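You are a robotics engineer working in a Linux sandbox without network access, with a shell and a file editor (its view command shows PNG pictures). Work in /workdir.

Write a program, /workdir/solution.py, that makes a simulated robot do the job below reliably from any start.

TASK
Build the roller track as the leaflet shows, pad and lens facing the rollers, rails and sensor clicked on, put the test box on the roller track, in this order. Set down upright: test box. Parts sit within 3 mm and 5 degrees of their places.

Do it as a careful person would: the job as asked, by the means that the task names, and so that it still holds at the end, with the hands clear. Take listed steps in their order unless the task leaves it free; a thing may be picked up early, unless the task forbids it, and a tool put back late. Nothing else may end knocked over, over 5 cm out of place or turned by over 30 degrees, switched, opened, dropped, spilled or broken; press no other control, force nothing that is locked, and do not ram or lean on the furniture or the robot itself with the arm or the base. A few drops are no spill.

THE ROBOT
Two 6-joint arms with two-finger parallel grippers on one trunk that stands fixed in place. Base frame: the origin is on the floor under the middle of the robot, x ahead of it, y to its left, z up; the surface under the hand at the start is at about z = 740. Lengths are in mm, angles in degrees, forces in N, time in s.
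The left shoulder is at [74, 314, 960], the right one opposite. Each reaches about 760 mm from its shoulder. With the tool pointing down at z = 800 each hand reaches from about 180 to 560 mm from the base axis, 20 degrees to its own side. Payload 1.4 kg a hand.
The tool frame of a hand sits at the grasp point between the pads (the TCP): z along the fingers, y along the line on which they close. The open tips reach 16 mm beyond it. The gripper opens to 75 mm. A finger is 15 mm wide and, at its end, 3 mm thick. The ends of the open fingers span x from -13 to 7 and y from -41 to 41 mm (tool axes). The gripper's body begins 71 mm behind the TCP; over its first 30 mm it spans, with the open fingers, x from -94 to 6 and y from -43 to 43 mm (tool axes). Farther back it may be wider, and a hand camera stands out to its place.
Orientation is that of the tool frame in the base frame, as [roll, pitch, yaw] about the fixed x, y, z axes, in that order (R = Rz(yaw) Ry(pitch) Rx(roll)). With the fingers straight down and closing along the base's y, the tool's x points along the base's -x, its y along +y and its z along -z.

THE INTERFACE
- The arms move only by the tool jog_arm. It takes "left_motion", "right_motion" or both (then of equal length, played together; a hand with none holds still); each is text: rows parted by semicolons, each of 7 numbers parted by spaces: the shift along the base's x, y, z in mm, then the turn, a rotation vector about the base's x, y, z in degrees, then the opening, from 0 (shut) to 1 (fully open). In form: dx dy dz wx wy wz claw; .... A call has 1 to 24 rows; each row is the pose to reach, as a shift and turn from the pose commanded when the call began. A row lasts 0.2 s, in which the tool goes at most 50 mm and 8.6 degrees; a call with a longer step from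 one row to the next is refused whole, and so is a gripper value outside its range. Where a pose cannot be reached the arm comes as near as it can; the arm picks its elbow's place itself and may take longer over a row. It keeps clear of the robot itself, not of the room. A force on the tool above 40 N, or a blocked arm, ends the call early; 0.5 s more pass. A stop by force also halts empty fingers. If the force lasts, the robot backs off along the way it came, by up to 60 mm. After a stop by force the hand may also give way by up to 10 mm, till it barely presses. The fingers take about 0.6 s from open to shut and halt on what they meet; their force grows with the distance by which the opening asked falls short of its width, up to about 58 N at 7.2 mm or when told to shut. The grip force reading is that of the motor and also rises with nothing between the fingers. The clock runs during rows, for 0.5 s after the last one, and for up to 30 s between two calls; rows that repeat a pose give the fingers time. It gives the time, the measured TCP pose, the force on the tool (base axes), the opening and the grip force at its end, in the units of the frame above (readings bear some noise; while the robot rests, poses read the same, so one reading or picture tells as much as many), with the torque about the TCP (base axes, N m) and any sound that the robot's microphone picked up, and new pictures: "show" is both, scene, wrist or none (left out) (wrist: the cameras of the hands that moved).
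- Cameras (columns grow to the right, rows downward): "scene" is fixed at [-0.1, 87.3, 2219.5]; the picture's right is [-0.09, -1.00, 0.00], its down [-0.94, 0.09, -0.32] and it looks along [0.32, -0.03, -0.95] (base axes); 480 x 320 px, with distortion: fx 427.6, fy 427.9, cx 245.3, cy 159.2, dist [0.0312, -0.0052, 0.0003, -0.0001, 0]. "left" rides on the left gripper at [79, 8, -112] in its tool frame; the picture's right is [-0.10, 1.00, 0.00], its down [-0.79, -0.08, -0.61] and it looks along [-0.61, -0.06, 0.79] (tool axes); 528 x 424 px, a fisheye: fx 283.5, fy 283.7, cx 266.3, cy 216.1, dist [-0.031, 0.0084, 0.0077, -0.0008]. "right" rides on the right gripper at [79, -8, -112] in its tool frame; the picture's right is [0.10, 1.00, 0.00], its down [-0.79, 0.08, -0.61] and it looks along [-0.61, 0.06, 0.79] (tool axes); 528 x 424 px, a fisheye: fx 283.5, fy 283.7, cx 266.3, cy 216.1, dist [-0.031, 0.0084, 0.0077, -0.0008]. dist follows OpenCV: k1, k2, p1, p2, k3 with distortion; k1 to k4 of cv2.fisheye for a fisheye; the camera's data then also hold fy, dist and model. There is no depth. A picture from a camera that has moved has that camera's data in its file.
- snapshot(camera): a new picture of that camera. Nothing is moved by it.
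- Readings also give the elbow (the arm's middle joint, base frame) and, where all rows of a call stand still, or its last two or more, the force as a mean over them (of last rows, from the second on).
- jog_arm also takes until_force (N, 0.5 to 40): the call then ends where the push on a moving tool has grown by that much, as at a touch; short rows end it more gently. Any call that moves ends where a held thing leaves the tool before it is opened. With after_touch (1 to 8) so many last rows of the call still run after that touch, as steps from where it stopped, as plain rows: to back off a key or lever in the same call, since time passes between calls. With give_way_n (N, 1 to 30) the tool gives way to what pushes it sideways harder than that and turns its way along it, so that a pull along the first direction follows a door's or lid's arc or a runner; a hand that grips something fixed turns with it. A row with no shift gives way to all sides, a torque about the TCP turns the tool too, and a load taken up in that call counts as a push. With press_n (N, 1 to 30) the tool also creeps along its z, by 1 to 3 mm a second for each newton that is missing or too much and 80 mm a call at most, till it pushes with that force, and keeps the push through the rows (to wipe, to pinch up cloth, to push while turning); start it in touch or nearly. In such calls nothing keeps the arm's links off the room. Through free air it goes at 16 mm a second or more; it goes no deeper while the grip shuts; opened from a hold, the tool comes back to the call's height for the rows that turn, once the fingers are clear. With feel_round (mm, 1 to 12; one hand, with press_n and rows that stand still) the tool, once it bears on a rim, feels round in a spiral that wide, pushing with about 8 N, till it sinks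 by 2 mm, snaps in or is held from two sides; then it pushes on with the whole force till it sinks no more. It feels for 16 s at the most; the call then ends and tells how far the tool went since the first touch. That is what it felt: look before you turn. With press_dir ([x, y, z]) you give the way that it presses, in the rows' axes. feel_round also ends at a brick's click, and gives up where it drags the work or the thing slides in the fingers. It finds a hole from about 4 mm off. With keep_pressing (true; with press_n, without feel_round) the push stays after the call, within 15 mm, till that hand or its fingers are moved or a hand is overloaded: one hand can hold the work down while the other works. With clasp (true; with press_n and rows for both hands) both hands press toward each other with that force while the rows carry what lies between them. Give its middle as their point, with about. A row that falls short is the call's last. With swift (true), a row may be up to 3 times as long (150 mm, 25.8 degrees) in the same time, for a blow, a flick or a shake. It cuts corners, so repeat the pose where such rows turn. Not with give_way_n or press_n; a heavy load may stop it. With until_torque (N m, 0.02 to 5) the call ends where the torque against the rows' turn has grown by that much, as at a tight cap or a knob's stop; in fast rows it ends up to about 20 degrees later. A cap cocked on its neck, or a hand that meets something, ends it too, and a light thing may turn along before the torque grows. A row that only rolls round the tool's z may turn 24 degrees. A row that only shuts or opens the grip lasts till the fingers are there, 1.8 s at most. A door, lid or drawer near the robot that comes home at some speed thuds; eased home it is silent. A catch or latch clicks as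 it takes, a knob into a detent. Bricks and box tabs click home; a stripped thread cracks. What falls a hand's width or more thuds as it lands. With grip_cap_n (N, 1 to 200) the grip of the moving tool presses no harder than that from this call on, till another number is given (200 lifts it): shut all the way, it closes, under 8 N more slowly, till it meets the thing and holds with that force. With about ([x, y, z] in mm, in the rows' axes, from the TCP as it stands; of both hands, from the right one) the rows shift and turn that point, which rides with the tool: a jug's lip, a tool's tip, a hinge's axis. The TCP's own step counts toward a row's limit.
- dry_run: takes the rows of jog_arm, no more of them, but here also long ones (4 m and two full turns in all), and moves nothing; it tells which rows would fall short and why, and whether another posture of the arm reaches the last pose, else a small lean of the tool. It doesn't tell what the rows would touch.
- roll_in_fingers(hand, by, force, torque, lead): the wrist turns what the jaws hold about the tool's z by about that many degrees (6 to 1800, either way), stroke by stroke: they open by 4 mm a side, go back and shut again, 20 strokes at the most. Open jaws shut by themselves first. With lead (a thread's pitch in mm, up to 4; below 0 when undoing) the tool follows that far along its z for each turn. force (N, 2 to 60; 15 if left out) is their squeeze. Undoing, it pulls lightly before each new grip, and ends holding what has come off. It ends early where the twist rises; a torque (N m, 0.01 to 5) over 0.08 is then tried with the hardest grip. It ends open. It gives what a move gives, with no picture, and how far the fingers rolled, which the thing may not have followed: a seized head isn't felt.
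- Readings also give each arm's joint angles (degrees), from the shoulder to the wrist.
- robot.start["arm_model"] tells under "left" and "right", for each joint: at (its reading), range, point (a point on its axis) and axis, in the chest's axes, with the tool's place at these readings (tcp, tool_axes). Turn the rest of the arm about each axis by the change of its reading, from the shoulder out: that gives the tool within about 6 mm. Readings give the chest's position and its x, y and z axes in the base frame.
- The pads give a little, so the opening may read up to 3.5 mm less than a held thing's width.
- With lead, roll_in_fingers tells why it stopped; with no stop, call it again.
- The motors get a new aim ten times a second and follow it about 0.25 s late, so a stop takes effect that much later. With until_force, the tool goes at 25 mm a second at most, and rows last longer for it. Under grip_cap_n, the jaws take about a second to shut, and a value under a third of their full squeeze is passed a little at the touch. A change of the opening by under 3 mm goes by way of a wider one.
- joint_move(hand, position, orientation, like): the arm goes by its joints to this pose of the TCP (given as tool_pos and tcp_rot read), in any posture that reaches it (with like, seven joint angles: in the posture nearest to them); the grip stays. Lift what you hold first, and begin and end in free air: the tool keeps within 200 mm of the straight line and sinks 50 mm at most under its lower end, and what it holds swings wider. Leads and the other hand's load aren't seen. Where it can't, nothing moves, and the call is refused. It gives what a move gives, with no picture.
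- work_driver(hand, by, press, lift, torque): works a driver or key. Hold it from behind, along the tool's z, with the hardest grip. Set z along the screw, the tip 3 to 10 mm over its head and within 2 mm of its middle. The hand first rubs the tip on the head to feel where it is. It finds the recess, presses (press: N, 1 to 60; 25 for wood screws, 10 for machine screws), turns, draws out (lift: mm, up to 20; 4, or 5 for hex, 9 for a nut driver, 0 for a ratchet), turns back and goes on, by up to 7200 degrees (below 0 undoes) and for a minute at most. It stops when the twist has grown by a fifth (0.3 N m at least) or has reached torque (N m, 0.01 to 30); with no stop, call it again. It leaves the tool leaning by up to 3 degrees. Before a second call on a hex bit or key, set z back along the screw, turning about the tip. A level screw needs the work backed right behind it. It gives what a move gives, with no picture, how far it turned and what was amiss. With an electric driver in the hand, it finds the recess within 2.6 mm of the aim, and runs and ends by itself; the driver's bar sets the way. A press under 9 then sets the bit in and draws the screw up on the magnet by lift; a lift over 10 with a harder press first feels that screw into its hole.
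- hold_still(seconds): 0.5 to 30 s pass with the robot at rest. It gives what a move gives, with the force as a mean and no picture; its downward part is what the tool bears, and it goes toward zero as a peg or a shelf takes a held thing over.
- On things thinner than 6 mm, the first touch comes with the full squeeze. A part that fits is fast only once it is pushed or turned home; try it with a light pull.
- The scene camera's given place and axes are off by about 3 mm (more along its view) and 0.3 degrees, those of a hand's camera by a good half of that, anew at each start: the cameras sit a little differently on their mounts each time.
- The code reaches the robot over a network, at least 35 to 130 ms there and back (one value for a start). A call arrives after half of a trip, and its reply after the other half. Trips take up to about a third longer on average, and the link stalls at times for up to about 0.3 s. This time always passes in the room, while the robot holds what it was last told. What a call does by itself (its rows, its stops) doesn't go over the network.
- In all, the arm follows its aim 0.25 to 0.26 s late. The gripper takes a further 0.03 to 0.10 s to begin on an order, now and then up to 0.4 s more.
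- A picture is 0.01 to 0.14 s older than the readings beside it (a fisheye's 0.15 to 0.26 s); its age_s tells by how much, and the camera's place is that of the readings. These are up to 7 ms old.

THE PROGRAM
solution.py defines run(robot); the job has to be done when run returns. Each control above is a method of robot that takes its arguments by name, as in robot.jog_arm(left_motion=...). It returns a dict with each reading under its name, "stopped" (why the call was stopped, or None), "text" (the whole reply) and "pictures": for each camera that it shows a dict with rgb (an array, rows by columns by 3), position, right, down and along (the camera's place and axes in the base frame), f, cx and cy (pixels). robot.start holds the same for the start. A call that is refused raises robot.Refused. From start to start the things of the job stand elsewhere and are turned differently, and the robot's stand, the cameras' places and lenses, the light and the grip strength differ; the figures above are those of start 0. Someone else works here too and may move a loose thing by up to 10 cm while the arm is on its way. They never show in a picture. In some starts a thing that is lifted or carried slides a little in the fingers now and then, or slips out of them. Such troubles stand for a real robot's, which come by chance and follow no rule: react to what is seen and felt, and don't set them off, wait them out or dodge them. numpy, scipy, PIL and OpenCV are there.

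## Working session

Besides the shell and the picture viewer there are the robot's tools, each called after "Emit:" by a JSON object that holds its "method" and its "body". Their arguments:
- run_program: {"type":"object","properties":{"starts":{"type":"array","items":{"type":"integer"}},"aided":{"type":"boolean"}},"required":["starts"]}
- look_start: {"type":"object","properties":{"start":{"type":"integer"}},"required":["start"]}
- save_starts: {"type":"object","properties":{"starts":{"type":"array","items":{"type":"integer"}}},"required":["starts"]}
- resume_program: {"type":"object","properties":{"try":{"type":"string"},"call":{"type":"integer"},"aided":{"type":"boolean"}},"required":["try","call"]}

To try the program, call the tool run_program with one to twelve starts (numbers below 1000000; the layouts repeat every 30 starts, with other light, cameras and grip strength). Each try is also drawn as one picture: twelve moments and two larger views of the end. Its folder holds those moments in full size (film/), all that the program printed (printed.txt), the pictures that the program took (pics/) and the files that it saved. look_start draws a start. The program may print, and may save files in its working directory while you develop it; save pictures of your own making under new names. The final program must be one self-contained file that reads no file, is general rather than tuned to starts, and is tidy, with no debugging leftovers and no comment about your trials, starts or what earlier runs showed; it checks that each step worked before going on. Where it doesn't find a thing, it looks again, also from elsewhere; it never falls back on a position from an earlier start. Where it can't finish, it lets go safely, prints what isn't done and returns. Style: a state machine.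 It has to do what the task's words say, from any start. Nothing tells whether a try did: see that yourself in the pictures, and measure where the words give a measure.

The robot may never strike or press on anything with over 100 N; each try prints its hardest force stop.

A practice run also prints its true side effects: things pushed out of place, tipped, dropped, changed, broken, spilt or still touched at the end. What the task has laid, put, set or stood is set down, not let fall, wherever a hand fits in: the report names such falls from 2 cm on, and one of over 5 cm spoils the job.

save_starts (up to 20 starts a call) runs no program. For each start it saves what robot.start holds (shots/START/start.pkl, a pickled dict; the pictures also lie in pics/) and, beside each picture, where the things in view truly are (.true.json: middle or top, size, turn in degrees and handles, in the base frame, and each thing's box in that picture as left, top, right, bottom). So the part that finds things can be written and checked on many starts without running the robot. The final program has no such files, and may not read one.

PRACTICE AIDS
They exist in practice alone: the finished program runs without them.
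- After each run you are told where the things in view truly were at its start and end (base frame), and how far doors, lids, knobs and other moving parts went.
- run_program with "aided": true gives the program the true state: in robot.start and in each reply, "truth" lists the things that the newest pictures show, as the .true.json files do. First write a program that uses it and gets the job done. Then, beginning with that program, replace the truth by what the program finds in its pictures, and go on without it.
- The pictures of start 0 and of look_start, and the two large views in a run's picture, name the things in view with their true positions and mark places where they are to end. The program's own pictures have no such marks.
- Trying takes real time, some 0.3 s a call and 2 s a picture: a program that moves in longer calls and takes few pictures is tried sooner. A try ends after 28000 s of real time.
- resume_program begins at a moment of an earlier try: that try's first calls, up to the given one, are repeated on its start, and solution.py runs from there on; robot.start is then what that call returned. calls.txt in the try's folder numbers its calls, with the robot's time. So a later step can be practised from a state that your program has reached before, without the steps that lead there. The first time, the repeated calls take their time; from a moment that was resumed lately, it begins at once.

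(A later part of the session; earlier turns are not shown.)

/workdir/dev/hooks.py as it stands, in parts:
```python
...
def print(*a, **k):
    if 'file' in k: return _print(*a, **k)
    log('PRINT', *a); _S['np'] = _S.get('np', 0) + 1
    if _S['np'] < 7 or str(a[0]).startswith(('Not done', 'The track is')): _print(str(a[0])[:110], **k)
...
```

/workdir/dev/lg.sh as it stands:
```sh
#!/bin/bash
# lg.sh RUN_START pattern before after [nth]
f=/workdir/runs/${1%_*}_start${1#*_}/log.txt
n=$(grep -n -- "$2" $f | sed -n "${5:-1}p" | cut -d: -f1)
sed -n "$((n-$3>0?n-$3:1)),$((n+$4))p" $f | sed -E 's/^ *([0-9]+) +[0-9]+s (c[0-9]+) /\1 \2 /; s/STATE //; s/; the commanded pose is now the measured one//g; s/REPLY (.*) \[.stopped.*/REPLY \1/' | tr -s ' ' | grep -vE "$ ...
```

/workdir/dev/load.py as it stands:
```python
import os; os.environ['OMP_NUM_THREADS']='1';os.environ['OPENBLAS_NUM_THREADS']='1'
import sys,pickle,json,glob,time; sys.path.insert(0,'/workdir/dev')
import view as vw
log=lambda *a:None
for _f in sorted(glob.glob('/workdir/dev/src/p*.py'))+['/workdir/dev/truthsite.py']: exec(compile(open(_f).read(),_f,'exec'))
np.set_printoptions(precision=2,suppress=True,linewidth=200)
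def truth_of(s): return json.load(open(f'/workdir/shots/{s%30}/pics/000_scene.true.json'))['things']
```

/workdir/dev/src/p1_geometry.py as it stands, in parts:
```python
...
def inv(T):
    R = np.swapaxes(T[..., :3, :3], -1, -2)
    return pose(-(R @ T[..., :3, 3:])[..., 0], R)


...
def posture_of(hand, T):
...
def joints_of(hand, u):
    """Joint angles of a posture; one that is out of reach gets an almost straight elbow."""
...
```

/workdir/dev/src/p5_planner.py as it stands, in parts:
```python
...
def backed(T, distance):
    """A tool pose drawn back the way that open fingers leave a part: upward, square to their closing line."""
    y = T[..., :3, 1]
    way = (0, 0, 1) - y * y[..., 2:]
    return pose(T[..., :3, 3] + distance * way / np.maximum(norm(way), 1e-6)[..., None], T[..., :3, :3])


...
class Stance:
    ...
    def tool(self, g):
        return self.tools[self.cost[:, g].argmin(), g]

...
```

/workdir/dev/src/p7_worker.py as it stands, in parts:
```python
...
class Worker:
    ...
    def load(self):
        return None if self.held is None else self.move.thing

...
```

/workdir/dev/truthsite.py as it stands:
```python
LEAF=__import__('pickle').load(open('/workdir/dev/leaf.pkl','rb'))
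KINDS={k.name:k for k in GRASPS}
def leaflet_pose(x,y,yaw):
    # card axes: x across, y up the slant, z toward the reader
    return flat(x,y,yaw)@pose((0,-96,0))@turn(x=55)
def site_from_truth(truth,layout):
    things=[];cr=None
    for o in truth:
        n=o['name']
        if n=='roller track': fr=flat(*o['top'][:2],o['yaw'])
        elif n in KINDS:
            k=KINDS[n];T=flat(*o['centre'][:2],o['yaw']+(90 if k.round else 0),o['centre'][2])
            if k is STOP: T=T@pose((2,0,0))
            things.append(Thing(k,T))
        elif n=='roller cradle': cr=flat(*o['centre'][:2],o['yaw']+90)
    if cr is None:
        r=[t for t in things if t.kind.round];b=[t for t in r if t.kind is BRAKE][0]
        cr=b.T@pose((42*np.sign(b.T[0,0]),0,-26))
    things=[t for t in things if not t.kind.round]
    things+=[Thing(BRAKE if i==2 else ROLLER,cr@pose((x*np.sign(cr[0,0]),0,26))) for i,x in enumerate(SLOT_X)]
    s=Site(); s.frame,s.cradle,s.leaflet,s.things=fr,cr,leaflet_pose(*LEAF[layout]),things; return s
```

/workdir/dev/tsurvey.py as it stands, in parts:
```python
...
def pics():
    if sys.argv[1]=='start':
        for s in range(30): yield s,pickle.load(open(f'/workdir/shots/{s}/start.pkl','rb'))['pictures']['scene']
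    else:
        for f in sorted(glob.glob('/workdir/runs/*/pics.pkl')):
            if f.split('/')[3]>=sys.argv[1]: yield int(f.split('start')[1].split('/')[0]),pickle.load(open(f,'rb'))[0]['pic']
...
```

```bash
cd /workdir/dev; W=400 X='fit n|colour' ./lg.sh 023_30003 'STATE offer' 2 6 1; grep -n "REPLY" ../runs/023_start30003/log.txt | cut -c1-500 | head; grep -n "" ../runs/023_start30003/calls.txt | sed -n 252,260p | cut -c1-1500
```

```text
436 c251 p60 hover [ 1.4 -0.7 2.2 -0.1 -0.1 0.1]
438 c252 p60 down [-0.3 0.3 -0.5 -0.1 0.2 0. ]
442 c254 p60 offer
444 c256 p60 PRINT offer: the right arm stopped: out of reach
444 c256 p60 recover
446 c257 p60 bring
252:252 438.4 s jog_arm
253:253 439.9 s jog_arm
254:254 441.5 s jog_arm
255:255 443.5 s jog_arm
256:256 444.3 s joint_move
257:257 446.4 s jog_arm
258:258 448.6 s jog_arm
259:259 449.7 s hold_still
260:260 449.8 s snapshot
```

```bash
cd /workdir/dev; cat ../runs/023_start119/printed.txt; X='fit n|colour' ./lg.sh 023_119 '59.2' 30 30 1
```

```text
grasp: the grip is 59.2 mm wide, not 55
grasp: the grip is 58.9 mm wide, not 55
The track is built and the test box is on it.
196 c122 p29 feet [0.5 0.5 0.5] [0.3 0.5 1.5] turn [ 0.4 -0.1 0.1]
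196 c122 p29 release
200 c125 p29 verify
201 c127 p30 judge
201 c127 p30 seated [ 0. -0.3 0. 0. 0. 0. ]
201 c127 p30 choose
201 c127 p30 approach track roller left seat [493.6 426.7 766. ] [411.4 196.7 783.5] tool [ 0. 0. -1.] [ 0. 0. -1.] grasp [0. 0. 3.] [ 0. 0. -1.]
208 c130 p31 grasp
212 c134 p32 hover [ 0.6 -2.6 0.1 0.1 0. 0.1]
216 c137 p33 hover [ 0.1 -1. 1.3 -0.1 -0.1 0.1]
219 c138 p33 down [-0.4 0. -0.4 0.3 -0.3 0.1]
221 c140 p33 bring
226 c143 p34 feet [-0.1 -1.1 59.4] [-1.2 -1.1 59.2] turn [-0.1 0.2 0.5]
226 c143 p34 align
231 c146 p35 feet [-0.2 -0.7 31. ] [-0.2 -0.7 30.8] turn [-0.1 0.2 -0. ]
231 c146 p35 push_home
238 c151 p36 feet [0.5 0.8 0.8] [0.4 0.8 1. ] turn [ 0.1 -0.2 0. ]
238 c151 p36 release
242 c154 p36 verify
244 c157 p37 judge
244 c157 p37 seated [0. 0.6 0. 0. 0. 0. ]
244 c157 p37 choose
244 c157 p37 approach track roller left seat [534.6 419. 766. ] [411.5 238.7 783.5] tool [ 0. 0.1 -1. ] [ 0.1 -0. -1. ] grasp [0. 0. 3.] [ 0. -0.1 -1. ]
251 c160 p38 grasp
255 c164 p39 hover [-3.3 -0.6 -1.1 0.5 -0.1 -0.1]
258 c165 p39 down [-0.2 0.7 -0.2 0.1 -0.1 0.1]
261 c167 p39 bring
```

```bash
cd /workdir/dev; ls ../runs/023_start30003 | head -20; X='fit n|colour' ./lg.sh 023_119 'PRINT grasp: the grip' 22 30 1; cat pp.py
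```

```text
calls.txt
film
film.png
log.txt
pics
pics.pkl
printed.txt
solution.py
1010 c458 p107 feet [ 0.3 -2.5 0.3] turn [-0.2 0.1 -0.1]
1010 c458 p107 click_home
1010 c458 p107 release
1014 c461 p107 verify
1016 c464 p108 judge
1016 c464 p108 seated [ 0.5 0.1 -0.3 -0.7 -0.6 0.3]
1016 c464 p108 choose
1016 c464 p108 approach test box left seat [ 318. -152.3 775. ] [411. 112.7 831. ] tool [ 0.1 -0.2 -1. ] [ 0. 0. -1.] grasp [ 0. 0. 19.] [ 0. 0. -1.]
1035 c471 p109 grasp
1040 c475 p110 hover [-0.3 0. 0.3 -0.1 -0.1 -0.1]
1042 c476 p110 down [-1.3 1.6 -0.3 -0.3 -0. -0.1]
1044 c477 p110 PRINT grasp: the grip is 59.2 mm wide, not 55
1044 c477 p110 recover
1046 c479 p110 look_again
1061 c485 p111 choose
1061 c485 p111 approach test box left seat [ 319.3 -152.1 775. ] [411. 112.7 831. ] tool [-0.3 -0.3 -0.9] [-0. -0.4 -0.9] grasp [ 0. 0. 19.] [ 0.4 0. -0.9]
1078 c490 p112 grasp
1082 c494 p113 hover [ 1. 2. -1.5 -0.1 0.2 0.1]
1085 c495 p113 down [-0.6 -1.6 0.8 0.3 -0.1 -0. ]
1086 c496 p113 PRINT grasp: the grip is 58.9 mm wide, not 55
1086 c496 p113 recover
1088 c498 p113 look_again
1103 c504 p114 choose
1103 c504 p114 approach test box right seat [ 319.2 -153.1 775. ] [411. 112.7 831. ] tool [ 0.5 0.2 -0.9] [ 0. 0.5 -0.9] grasp [20. 0. 19.] [ 0.5 0. -0.9]
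# pp.py run:pic[:colour] ... raw|overlay|colour map, env S scale, C crop (in rotated picture)
from load import *
s=float(os.environ.get('S',1)); crop=eval(os.environ.get('C','None')); ims=[]; cache={}
for a in sys.argv[1:]:
    r,i,*c=a.split(':'); n,st=r.split('_')
    if r not in cache: cache[r]=pickle.load(open(f'/workdir/runs/{n}_start{st}/pics.pkl','rb'))
    p=cache[r][int(i)]; im=p['pic']['rgb']
    if c and c[0]!='raw':
        v=View(p['pic'],p.get('grey',None if p['cam']=='scene' else np.array([160,160,160.])))
        if 'T' in p: v.T=p['T']; v.free=np.unpackbits(p['free'])[:v.free.size].reshape(v.free.shape)
        im=np.dstack([colours(v)[k]*255 for k in (c*3)[:3]]).astype('u1')
    im=cv2.resize(im,None,fx=s,fy=s,interpolation=cv2.INTER_CUBIC)
    if not c:
      for k,f in enumerate(p['fits'][-int(os.environ.get('N',3)):]):
        for uv,w in zip(f['uv'],f['w']):
            cv2.circle(im,tuple(np.rint(((uv+.5)*s-.5)*16).astype(int).tolist()),10,((0,255,0),(0,255,255),(255,255,0))[k%3] if w>.5 else (255,0,0),-1,cv2.LINE_AA,4)
    if p['cam']!='scene': im=im[::-1,::-1]
    if crop: im=im[int(crop[1]*s):int(crop[3]*s),int(crop[0]*s):int(crop[2]*s)]
    im=np.ascontiguousarray(im); cv2.putText(im,a,(4,16),0,.55,(255,0,255),2); ims.append(im)
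H=max(i.shape[0] for i in ims);W=max(i.shape[1] for i in ims)
ims=[np.pad(i,((0,H-i.shape[0]),(0,W-i.shape[1]),(0,0))) for i in ims]
vw.save('/tmp/a.png',vw.grid(ims,min(len(ims),max(1,1600//W))))
```

```bash
cd /workdir/dev; python3 pp.py 023_119:109 023_119:110 023_119:111 023_119:113 023_119:114 023_119:116; grep -n "" ../runs/023_start119/calls.txt | sed -n 474,480p
```

```text
474:474 1039.5 s hold_still
475:475 1039.6 s snapshot
476:476 1042.1 s jog_arm
477:477 1043.8 s jog_arm
478:478 1044.8 s jog_arm
479:479 1046.0 s jog_arm
480:480 1052.0 s jog_arm
```

View /tmp/a.png

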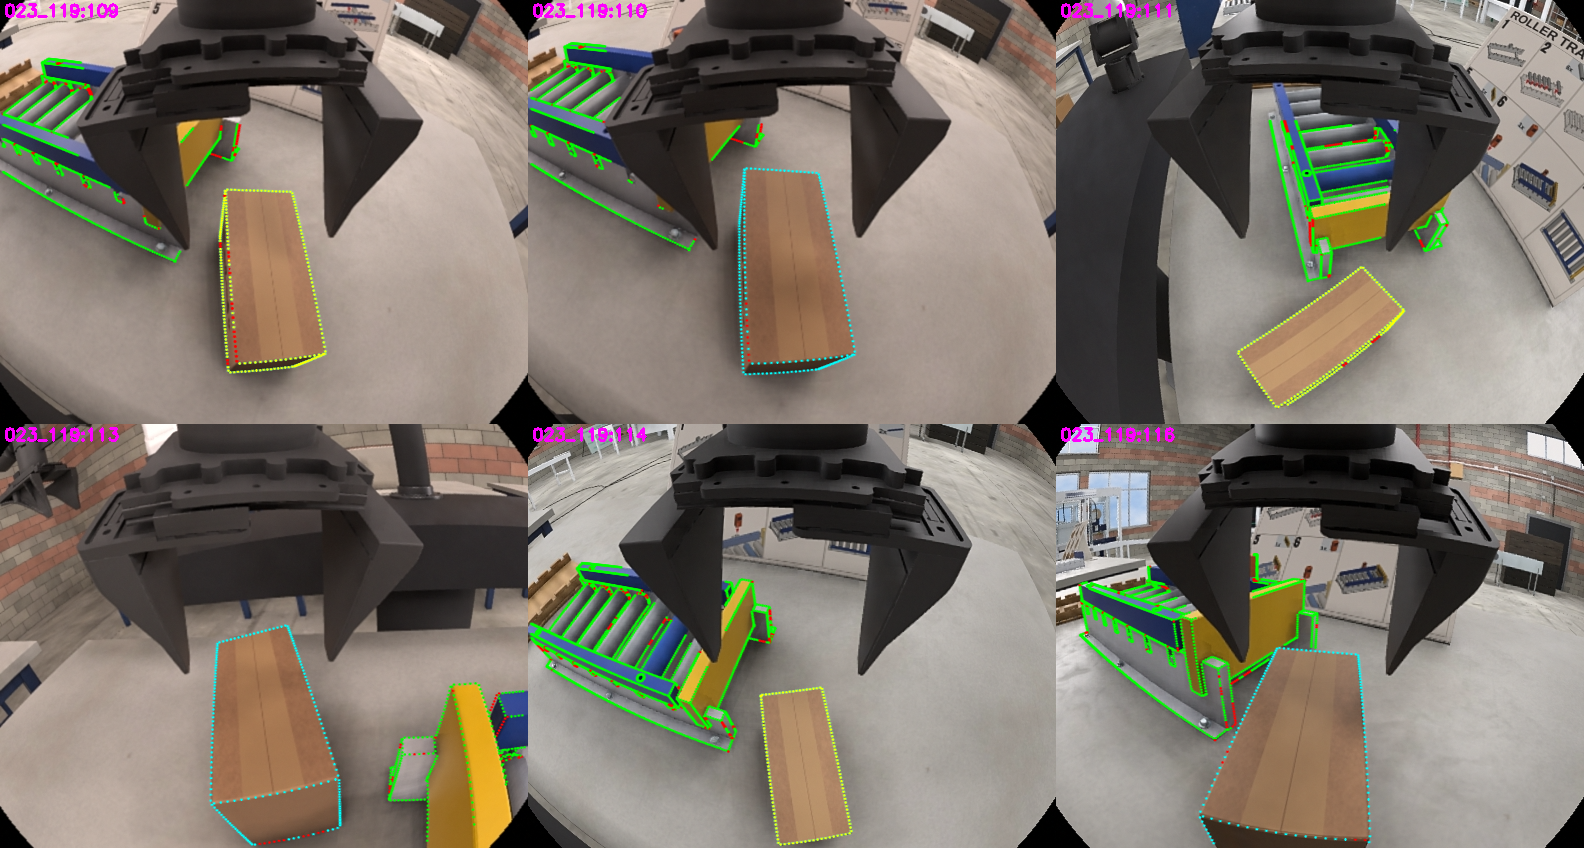

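```bash
cd /workdir/dev; cat load.py; cat > /tmp/q.py <<'E'
from load import *
P=pickle.load(open('/workdir/runs/023_start30003/pics.pkl','rb'))
for i,p in enumerate(P):
    if i>=58 and p.get('step')=='grasp':
        s=p['state']; th=s['things'][s['target']][1]; tool=p['T']@inv(p['mount'])
        G=inv(th)@backed(tool,-32); off=s['place']@G
        print(i,p['cam'],'tool',tool[:3,3],'offer',off[:3,3],off[:3,2],'u',posture_of(p['cam'],off),'q',joints_of(p['cam'],posture_of(p['cam'],off)),'q0',joints_of(p['cam'],posture_of(p['cam'],tool)))
E
PYTHONPATH=. python3 /tmp/q.py; grep -n "approach guide rail" ../runs/023_start30003/log.txt | cut -c1-250
```

```text
import os; os.environ['OMP_NUM_THREADS']='1';os.environ['OPENBLAS_NUM_THREADS']='1'
import sys,pickle,json,glob,time; sys.path.insert(0,'/workdir/dev')
import view as vw
log=lambda *a:None
for _f in sorted(glob.glob('/workdir/dev/src/p*.py'))+['/workdir/dev/truthsite.py']: exec(compile(open(_f).read(),_f,'exec'))
np.set_printoptions(precision=2,suppress=True,linewidth=200)
def truth_of(s): return json.load(open(f'/workdir/shots/{s%30}/pics/000_scene.true.json'))['things']
305:  337  910s c219 p54 STATE approach guide rail right seat [242.4 -70.  753. ] [466.4 -44.4 811. ] tool [-0.1  0.2 -1. ] [ 0.   0.1 -1. ] grasp [-30.   0.   8.] [ 0.1  0.  -1. ]
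388:  400 1143s c242 p58 STATE approach guide rail right via [220.  -77.5 747. ] [300.   0. 950.] tool [-0.1 -0.4 -0.9] [-0.2  0.7 -0.7] grasp [ 50. -12.   0.] [-0.4  0.9  0. ]
435:  458 1245s c267 p62 STATE approach guide rail right via [220.3 -77.6 747. ] [300.  -0. 950.] tool [-0.1 -0.4 -0.9] [-0.2  0.7 -0.7] grasp [-50.  12.   0.] [ 0.4 -0.9  0. ]
482:  497 1345s c291 p66 STATE approach guide rail right via [221.7 -76.5 747. ] [300.  -0. 950.] tool [-0.1 -0.4 -0.9] [-0.1  0.7 -0.7] grasp [ 50. -12.   0.] [-0.4  0.9  0. ]
529:  536 1429s c315 p70 STATE approach guide rail right via [222.1 -73.6 747. ] [300.   0. 950.] tool [-0.1 -0.4 -0.9] [-0.1  0.7 -0.7] grasp [ 50. -12.   0.] [-0.4  0.9  0. ]
576:  575 1529s c339 p74 STATE approach guide rail right via [221.6 -76.8 747. ] [300.   0. 950.] tool [-0.1 -0.4 -0.9] [-0.1  0.7 -0.7] grasp [-50.  12.   0.] [ 0.4 -0.9  0. ]
623:  610 1597s c362 p78 STATE approach guide rail right via [217.3 -84.5 747. ] [300.   0. 950.] tool [-0.1 -0.4 -0.9] [-0.1  0.7 -0.7] grasp [-50.  12.   0.] [ 0.4 -0.9  0. ]
670:  651 1685s c387 p82 STATE approach guide rail right via [214.  -92.2 747. ] [300.   0. 950.] tool [-0.1 -0.4 -0.9] [-0.1  0.7 -0.7] grasp [-50.  12.   0.] [ 0.4 -0.9  0. ]
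700:  682 1746s c403 p85 STATE approach guide rail right via [277.4  12.4 747. ] [380.   0. 950.] tool [ 0. -0. -1.] [ 0.5  0.5 -0.7] grasp [-50.  12.   0.] [ 0. -1.  0.]
706:  699 1773s c406 p86 STATE approach guide rail right via [267.4  -5.4 747. ] [380.   0. 950.] tool [ 0. -0. -1.] [ 0.5  0.5 -0.7] grasp [ 50. -12.   0.] [0. 1. 0.]
712:  708 1792s c410 p87 STATE approach guide rail left via [255.2 -28.2 747. ] [300.   0. 950.] tool [-0.1 -0.2 -1. ] [ 0.3 -0.7 -0.7] grasp [50. 12.  0.] [-0.3 -1.   0. ]
718:  724 1817s c415 p88 STATE approach guide rail left via [241.8 -53.1 747. ] [300.   0. 950.] tool [-0.2 -0.3 -0.9] [ 0.2 -0.7 -0.7] grasp [50. 12.  0.] [-0.4 -0.9  0. ]
730:  737 1844s c423 p90 STATE approach guide rail left via [226.6 -81.5 747. ] [300.   0. 950.] tool [-0.1 -0.1 -1. ] [ 0.3 -0.7 -0.7] grasp [50. 12.  0.] [-0.1 -1.   0. ]
743:  757 1882s c436 p93 STATE approach guide rail right via [306.   -2.7 941.6] [306.   -2.7 941.6] tool [-0.3  0.7 -0.7] [-0.3  0.7 -0.7] grasp [-30.   0.   8.] [ 0.1  0.  -1. ]
789:  791 1965s c458 p97 STATE approach guide rail right seat [ 396.3 -400.   753. ] [466.4 -44.4 811. ] tool [-0.  -0.1 -1. ] [ 0.   0.1 -1. ] grasp [-30.   0.   8.] [ 0.1  0.  -1. ]
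860:  839 2063s c484 p101 STATE approach guide rail right via [514.2 -81.6 747. ] [380.   0. 950.] tool [-0. -0. -1.] [ 0.3  0.6 -0.7] grasp [50. 12.  0.] [ 0. -1.  0.]
874:  896 2143s c501 p104 STATE approach guide rail right seat [312.4 146.  753. ] [466.4 -44.4 811. ] tool [ 0.5 -0.  -0.9] [ 0.   0.5 -0.9] grasp [75.  0.  8.] [ 0.5  0.  -0.9]
948:  952 2257s c528 p108 STATE approach guide rail left via [613.3  24.9 747. ] [300.   0. 950.] tool [ 0.1 -0.7 -0.7] [-0.  -0.9 -0.5] grasp [-50. -12.  -0.] [0.7 0.7 0. ]
967:  992 2322s c547 p111 STATE approach guide rail left via [608.8  22.6 747. ] [300.  -0. 950.] tool [ 0.1 -0.7 -0.7] [-0.  -0.9 -0.5] grasp [-50. -12.  -0.] [0.7 0.7 0. ]
992: 1025 2386s c573 p116 STATE approach guide rail left via [610.3  26.8 747. ] [300.   0. 950.] tool [ 0.1 -0.7 -0.7] [-0.  -0.9 -0.5] grasp [-50. -12.  -0.] [0.7 0.7 0. ]
1015: 1060 2453s c601 p122 STATE approach guide rail right via [302.6   2.6 946.7] [302.6   2.6 946.7] tool [-0.3  0.7 -0.6] [-0.3  0.7 -0.6] grasp [-30.   0.   8.] [ 0.4  0.  -0.9]
1065: 1100 2552s c627 p127 STATE approach guide rail right seat [ 489.4 -438.8  753. ] [466.4 -44.4 811. ] tool [ 0.1 -0.  -1. ] [ 0.   0.1 -1. ] grasp [-30.   0.   8.] [ 0.1  0.  -1. ]
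1231: 1249 2988s c732 p156 STATE approach guide rail right seat [ 510.2 -450.1  753. ] [466.4 -44.4 811. ] tool [ 0.  0. -1.] [ 0.  0. -1.] grasp [75.  0.  8.] [ 0.  0. -1.]
1402: 1453 3537s c852 p186 STATE approach guide rail right seat [ 500.7 -443.6  753. ] [466.4 -44.4 811. ] tool [ 0.5  0.  -0.9] [ 0.   0.5 -0.9] grasp [-15.   0.   8.] [ 0.5  0.  -0.9]
1573: 1659 3931s c973 p216 STATE approach guide rail right seat [ 488.7 -446.1  753. ] [466.4 -44.4 811. ] tool [ 0.3 -0.  -1. ] [ 0.   0.3 -1. ] grasp [-30.   0.   8.] [-0.3  0.  -1. ]Traceback (most recent call last):
  File "/tmp/q.py", line 1, in <module>
    from load import *
  File "/workdir/dev/load.py", line 3, in <module>
    import view as vw
  File "/workdir/dev/view.py", line 1, in <module>
    import cv2, numpy as np, pickle, sys
ModuleNotFoundError: No module named 'cv2'
```

```bash
cd /workdir/dev; cp /tmp/q.py q.py; python3 q.py;  X='fit n|colour|lie ' W=200 ./lg.sh 023_30003 'STATE approach guide rail right seat' 0 45 4
```

```text
60 right tool [232.93 -32.17 778.93] offer [345.74 -14.53 950.56] [-0.15  0.74 -0.65] u [ 24.4  388.47  87.25 -14.24  47.65 -39.85] q [24.4  24.91 97.45 43.4  42.35 39.85] q0 [ 60.71  53.73  81.48  66.8   94.14 -10.24]
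64 right tool [236.13 -31.51 782.22] offer [254.53  18.58 948.34] [ 0.16 -0.74  0.65] u [  74.09  461.16 -108.39  134.34  -20.62   92.23] q [ 74.09 104.47  20.9  188.97 110.62 -92.23] q0 [ 60.21  54.15  79.97  68.23  94.05 -10.15]
68 right tool [237.51 -30.1  780.67] offer [254.01  17.79 949.37] [ 0.15 -0.74  0.65] u [  73.97  461.3  -107.47  134.17  -20.22   92.36] q [ 73.97 104.35  20.9  188.93 110.22 -92.36] q0 [60.07 54.47 79.58 68.03 94.02 -9.87]
72 right tool [233.42 -38.07 781.83] offer [347.45 -18.13 952.61] [-0.14  0.74 -0.65] u [ 23.81 386.16  89.53 -14.6   47.46 -40.42] q [23.81 24.19 97.98 43.23 42.54 40.42] q0 [59.98 52.42 83.27 66.27 94.04 -9.72]
76 right tool [237.22 -31.3  781.52] offer [255.19  17.98 948.56] [ 0.14 -0.74  0.65] u [  73.76  462.18 -108.54  134.2   -20.11   92.24] q [ 73.76 104.43  20.9  188.88 110.11 -92.24] q0 [59.95 54.03 80.16 67.79 93.95 -9.71]
80 right tool [232.43 -40.49 781.67] offer [343.61 -16.76 952.18] [-0.15  0.74 -0.65] u [ 24.21 385.09  88.69 -14.22  47.68 -40.06] q [24.21 24.12 98.26 43.4  42.32 40.06] q0 [60.04 52.32 83.77 66.27 94.2  -9.99]
84 right tool [228.85 -46.86 781.54] offer [344.62 -16.6  952.42] [-0.15  0.74 -0.65] u [ 24.17 386.06  88.96 -14.19  47.67 -40.03] q [24.17 24.31 97.92 43.59 42.33 40.03] q0 [ 60.04  50.86  86.65  64.78  94.22 -10.02]
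90 left tool [261.25 -20.63 782.36] offer [269.66 -38.24 949.23] [-0.21  0.73  0.65] u [ -57.36  519.86 -131.95  132.14   12.62   79.47] q [ 57.36 104.64  20.9  186.6  102.62  79.47] q0 [ 54.66  31.32 111.88  25.83  69.72 -61.78]
92 left tool [249.83 -41.65 781.66] offer [261.18 -28.02 949.6 ] [-0.26  0.66  0.71] u [ -65.92  501.07 -123.66  134.91    2.08  -95.41] q [ 65.92 104.76  20.9  189.25  92.08 -95.41] q0 [ 52.25  33.14 111.91  31.49  83.3  114.68]
95 right tool [312.93 -55.86 985.76] offer [297.35 -39.35 963.19] [-0.27  0.68 -0.68] u [ 28.05 361.41 124.46  -6.93  46.89   5.69] q [28.05 18.93 96.69 57.46 43.11 -5.69] q0 [ 24.64  20.61  89.11  67.    42.81 -10.67]
99 right tool [ 396.25 -370.63  793.35] offer [466.09 -73.72 819.35] [-0.    0.12 -0.99] u [ 31.49 477.15  29.83  -3.63   6.15  57.8 ] q [ 31.49  51.77  65.68  58.92  83.85 -57.8 ] q0 [-15.59  28.52 112.92  36.49  96.84  74.66]
106 right tool [386.73 144.86 795.83] offer [ 468.13 -119.43  821.83] [ 0.01 -0.51 -0.86] u [  29.25  465.69   27.3    15.64  -26.73 -123.09] q [ 29.25  55.81  59.34  80.49 116.73 123.09] q0 [ 57.83  63.23  51.24  48.41 115.85  55.97]
110 left tool [605.42  76.06 780.61] offer [329.06  39.55 951.34] [-0.04 -0.87 -0.49] u [ -27.93  269.63   94.51  -37.62  -51.85 -100.96] q [  27.93   -4.91  134.5    12.78   38.15 -100.96] q0 [ 14.5   72.5   40.91  44.51  49.11 -59.43]
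113 left tool [606.09  76.62 774.17] offer [333.62  38.63 946.58] [-0.03 -0.86 -0.5 ] u [ -28.08  274.28   91.91  -37.27  -50.93 -100.41] q [  28.08   -3.52  133.82   12.43   39.07 -100.41] q0 [ 14.5   75.12  36.78  47.09  49.35 -59.5 ]
114 left tool [604.77  76.51 773.99] offer [333.2   38.87 945.85] [-0.02 -0.86 -0.5 ] u [ -28.24  272.97   91.23  -37.75  -50.51 -100.02] q [  28.24   -3.8   134.35   11.71   39.49 -100.02] q0 [ 14.64  74.61  37.71  46.79  49.71 -59.67]
115 left tool [606.94  79.93 779.35] offer [331.62  39.82 951.6 ] [-0.02 -0.87 -0.49] u [-28.05 270.46  95.61 -38.29 -50.97 -99.75] q [ 28.05  -4.94 134.38  12.26  39.03 -99.75] q0 [ 14.24  73.64  38.59  46.38  49.62 -59.62]
118 left tool [605.55  76.41 773.42] offer [333.57  38.65 945.61] [-0.02 -0.86 -0.5 ] u [-28.36 272.54  90.77 -38.36 -50.23 -99.34] q [ 28.36  -3.93 134.71  10.86  39.77 -99.34] q0 [ 14.69  74.7   37.63  46.57  49.97 -59.39]
119 left tool [602.32  80.25 774.5 ] offer [334.23  39.08 947.4 ] [-0.01 -0.87 -0.5 ] u [-28.25 272.44  92.31 -38.51 -50.22 -99.38] q [ 28.25  -4.15 134.55  11.1   39.78 -99.38] q0 [ 14.42  72.58  41.61  44.89  50.   -59.87]
120 left tool [603.78  82.39 773.94] offer [333.49  41.1  944.81] [-0.03 -0.86 -0.51] u [ -27.8   273.58   91.4   -36.65  -50.78 -100.29] q [  27.8    -3.53  133.83   13.05   39.22 -100.29] q0 [ 13.95  74.69  37.54  47.78  49.09 -59.93]
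121 left tool [603.77  76.87 775.16] offer [332.14  39.79 946.24] [-0.02 -0.87 -0.5 ] u [-28.28 270.73  91.31 -38.3  -50.31 -99.45] q [ 28.28  -4.4  134.98  11.11  39.69 -99.45] q0 [ 14.68  73.64  39.39  45.9   49.93 -59.5 ]
124 right tool [315.83 -39.71 984.34] offer [331.42  15.09 958.77] [-0.76  0.08 -0.65] u [  34.26  464.54  117.36   42.03   29.55 -138.04] q [ 34.26  67.29  20.9  133.85  60.45 138.04] q0 [ 26.34  23.72  85.81  67.61  39.55 -17.58]
125 right tool [314.6  -40.25 982.21] offer [329.98  16.8  958.17] [-0.76  0.08 -0.64] u [  34.51  464.89  116.3    42.41   29.96 -138.99] q [ 34.51  67.45  20.9  134.06  60.04 138.99] q0 [ 26.37  23.17  87.    66.48  39.94 -16.2 ]
129 right tool [ 464.61 -440.32  792.8 ] offer [467.36 -73.77 818.8 ] [ 0.    0.14 -0.99] u [ 31.16 476.2   29.64  -4.26   6.87  58.14] q [ 31.16  51.32  66.57  57.85  83.13 -58.14] q0 [-18.26  45.76  83.16  43.42  87.44 -18.42]
158 right tool [ 431.15 -452.9   786.34] offer [466.38  33.06 812.34] [-0. -0. -1.] u [  35.43  498.94   18.69    0.16    0.03 -125.8 ] q [ 35.43  60.47  51.83  67.86  89.97 125.8 ] q0 [-20.12  47.69  82.18  50.01  90.11 -20.76]
159 right tool [ 431.31 -451.58  788.25] offer [466.57  33.28 814.25] [ 0.  0. -1.] u [  35.42  498.56   20.45   -0.08    0.1  -125.7 ] q [ 35.42  60.13  52.06  67.72  89.9  125.7 ] q0 [-19.97  47.66  81.8   50.67  90.03 -20.71]
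188 right tool [ 482.81 -443.25  798.01] offer [465.39 -32.69 824.01] [-0.01 -0.51 -0.86] u [  37.62  514.02   29.64   20.21  -23.32 -131.75] q [ 37.62  75.72  20.9  103.6  113.32 131.75] q0 [-20.59  33.33 107.56  10.07  80.3  -18.06]
189 right tool [ 481.65 -441.04  794.24] offer [467.02 -31.29 820.24] [ 0.01 -0.51 -0.86] u [  37.89  513.97   25.72   19.65  -24.03 -132.16] q [ 37.89  76.09  20.9  102.66 114.03 132.16] q0 [-20.81  33.65 108.1    9.38  79.19 -17.87]
218 right tool [ 528.92 -447.05  795.57] offer [464.83 -77.08 821.57] [-0.01 -0.27 -0.96] u [  29.09  464.28   33.57    8.14  -13.54 -120.35] q [ 29.09  52.19  64.16  71.78 103.54 120.35] q0 [-17.41  52.76  69.67  42.4   85.67 -16.64]
219 right tool [ 523.15 -445.56  789.48] offer [466.22 -72.57 815.48] [ 0.01 -0.26 -0.97] u [  29.37  463.74   27.49    6.9   -13.16 -120.69] q [ 29.37  52.    65.9   69.01 103.16 120.69] q0 [-17.68  53.03  70.54  42.46  84.98 -16.67]
1100 c627 p127 approach guide rail right seat [ 489.4 -438.8 753. ] [466.4 -44.4 811. ] tool [ 0.1 -0. -1. ] [ 0. 0.1 -1. ] grasp [-30. 0. 8.] [ 0.1 0. -1. ]
1112 c631 p128 grasp
1116 c635 p129 hover [-0.6 -1.8 -1. 0. -0.6 0.2]
1118 c636 p129 down [-0.3 -0.2 -1.7 0.1 -0.3 -0.1]
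1121 c638 p129 bring
1126 c641 p130 feet [-0.3 2.1 45.7] [-0.3 1.6 43.7] turn [ 0.6 0.5 -0.1]
1126 c641 p130 align
1130 c644 p131 feet [ 0.1 0.5 26.2] [ 0.1 0.8 23.8] turn [-0.4 0.7 0.1]
1133 c647 p132 feet [-0. 0.2 26.1] [-0. 0.6 23.6] turn [-0.5 0.7 0.1]
1136 c650 p133 feet [-0.1 -0.1 26. ] [-0.1 0.4 23.2] turn [-0.5 0.8 0.1]
1139 c653 p134 feet [-0.2 -0.1 26. ] [-0.2 0.2 23.2] turn [-0.5 0.7 0.1]
1141 c656 p135 feet [-0.3 -0.4 26. ] [-0.3 -0. 23. ] turn [-0.5 0.8 0.1]
```

```bash
cd /workdir; cat > solution.py <<'E'
def run(robot):
    print(robot.start['text'])
E
```

```text
(no output)
```

Emit:
{"method": "resume_program", "body": {"try": "023_start30003", "call": 255}}

```text
start 30003: the program ran to its end; ended at 439 s after 0 calls; force stops 0; side effects: none; picture: runs/024_start30003/film.png
truly, at the start (base frame, mm): track roller middle [276.0, 257.0, 766.0], turned -173.0 degrees; track roller middle [318.0, 261.0, 766.0], turned -173.0 degrees; track roller middle [401.0, 271.0, 766.0], turned -173.0 degrees; track roller middle [443.0, 276.0, 766.0], turned -173.0 degrees; track roller middle [484.0, 281.0, 766.0], turned -173.0 degrees; brake roller middle [359.0, 266.0, 766.0], turned -173.0 degrees; track roller middle [526.0, 285.0, 766.0], turned -173.0 degrees; end stop middle [559.0, -302.0, 771.0], turned -64.0 degrees; guide rail middle [248.0, -70.0, 753.0], turned 73.0 degrees; guide rail middle [316.0, 148.0, 753.0], turned 178.0 degrees; photo sensor middle [278.0, -421.0, 765.0], turned 57.0 degrees; test box middle [265.0, -296.0, 775.0], turned 163.0 degrees; roller track top [405.0, -41.0, 796.0], turned -90.0 degrees; roller cradle middle [400.0, 271.0, 754.0], turned -83.0 degrees
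truly, at the end (base frame, mm): track roller middle [406.0, 85.0, 784.0], turned -90.0 degrees; track roller middle [405.0, 43.0, 784.0], turned -90.0 degrees; track roller middle [403.0, 1.0, 784.0], turned -90.0 degrees; track roller middle [403.0, -168.0, 784.0], turned -90.0 degrees; track roller middle [405.0, -83.0, 784.0], turned -90.0 degrees; brake roller middle [403.0, -125.0, 784.0], turned -90.0 degrees; track roller middle [404.0, -41.0, 784.0], turned -90.0 degrees; end stop middle [559.0, -302.0, 771.0], turned -64.0 degrees; guide rail middle [242.0, -83.0, 753.0], turned 77.0 degrees; guide rail middle [316.0, 148.0, 753.0], turned 178.0 degrees; photo sensor middle [278.0, -421.0, 765.0], turned 57.0 degrees; test box middle [265.0, -296.0, 775.0], turned 163.0 degrees; roller track top [405.0, -41.0, 796.0], turned -90.0 degrees; roller cradle middle [401.0, 271.0, 754.0], turned -83.0 degrees
clock: 439.2
left_tool_pos: [132.8, 526.6, 1000.5]
left_tcp_rot: [179.8, -0.6, -104.3]
left_wrist_force: [0.2, 0.9, 0.2]
left_wrist_torque: [0.04, 0.01, 0.03]
left_grip_width: 74.7
left_gripper_force: 0.0
left_joint angles: [-72.7, 2.8, 0.0, 97.2, 80.6, 90.1, 3.0]
left_elbow: [72.1, 329.8, 1223.8]
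right_tool_pos: [258.3, -4.5, 895.4]
right_tcp_rot: [176.9, -16.6, -121.1]
right_wrist_force: [-0.6, -1.0, -0.9]
right_wrist_torque: [-0.01, 0.0, 0.04]
right_grip_width: 0.0
right_gripper_force: 40.7
right_joint angles: [55.5, 48.0, 0.0, 61.2, 87.6, 87.9, -3.2]
right_elbow: [181.0, -120.9, 1141.5]
right hand out of reach, approached as far as the arm can: row 4 (row 4: joint 4 at its end (1 is at the shoulder); short by 8.0 mm and 2.0 degrees)
right joints allow a turn about the tool's z of: [120.0, -120.0]
chest position: [0.0, -0.0, 959.9]
chest axes: [[1.0, 0.0, 0.0], [0.0, 1.0, 0.0], [0.0, 0.0, 1.0]]
```

```bash
cd /workdir/dev; python3 pp.py 023_30003:130:raw 023_30003:135:raw 023_30003:165:raw;  X='fit n|colour|lie |feet' W=200 ./lg.sh 023_30003 'STATE approach guide rail right seat' 0 60 2
```

```text
791 c458 p97 approach guide rail right seat [ 396.3 -400. 753. ] [466.4 -44.4 811. ] tool [-0. -0.1 -1. ] [ 0. 0.1 -1. ] grasp [-30. 0. 8.] [ 0.1 0. -1. ]
802 c462 p98 grasp
805 c466 p99 hover [-1.1 -0.8 -1.4 -0.2 0.4 0.2]
808 c467 p99 down [-0.2 -0.1 -0.7 0.1 0. 0. ]
810 c469 p99 bring
818 c473 p100 DROP guide rail [20.1 27.4]
825 c477 p100 PRINT align: dropped guide rail
825 c477 p100 recover
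827 c479 p100 look_again
```

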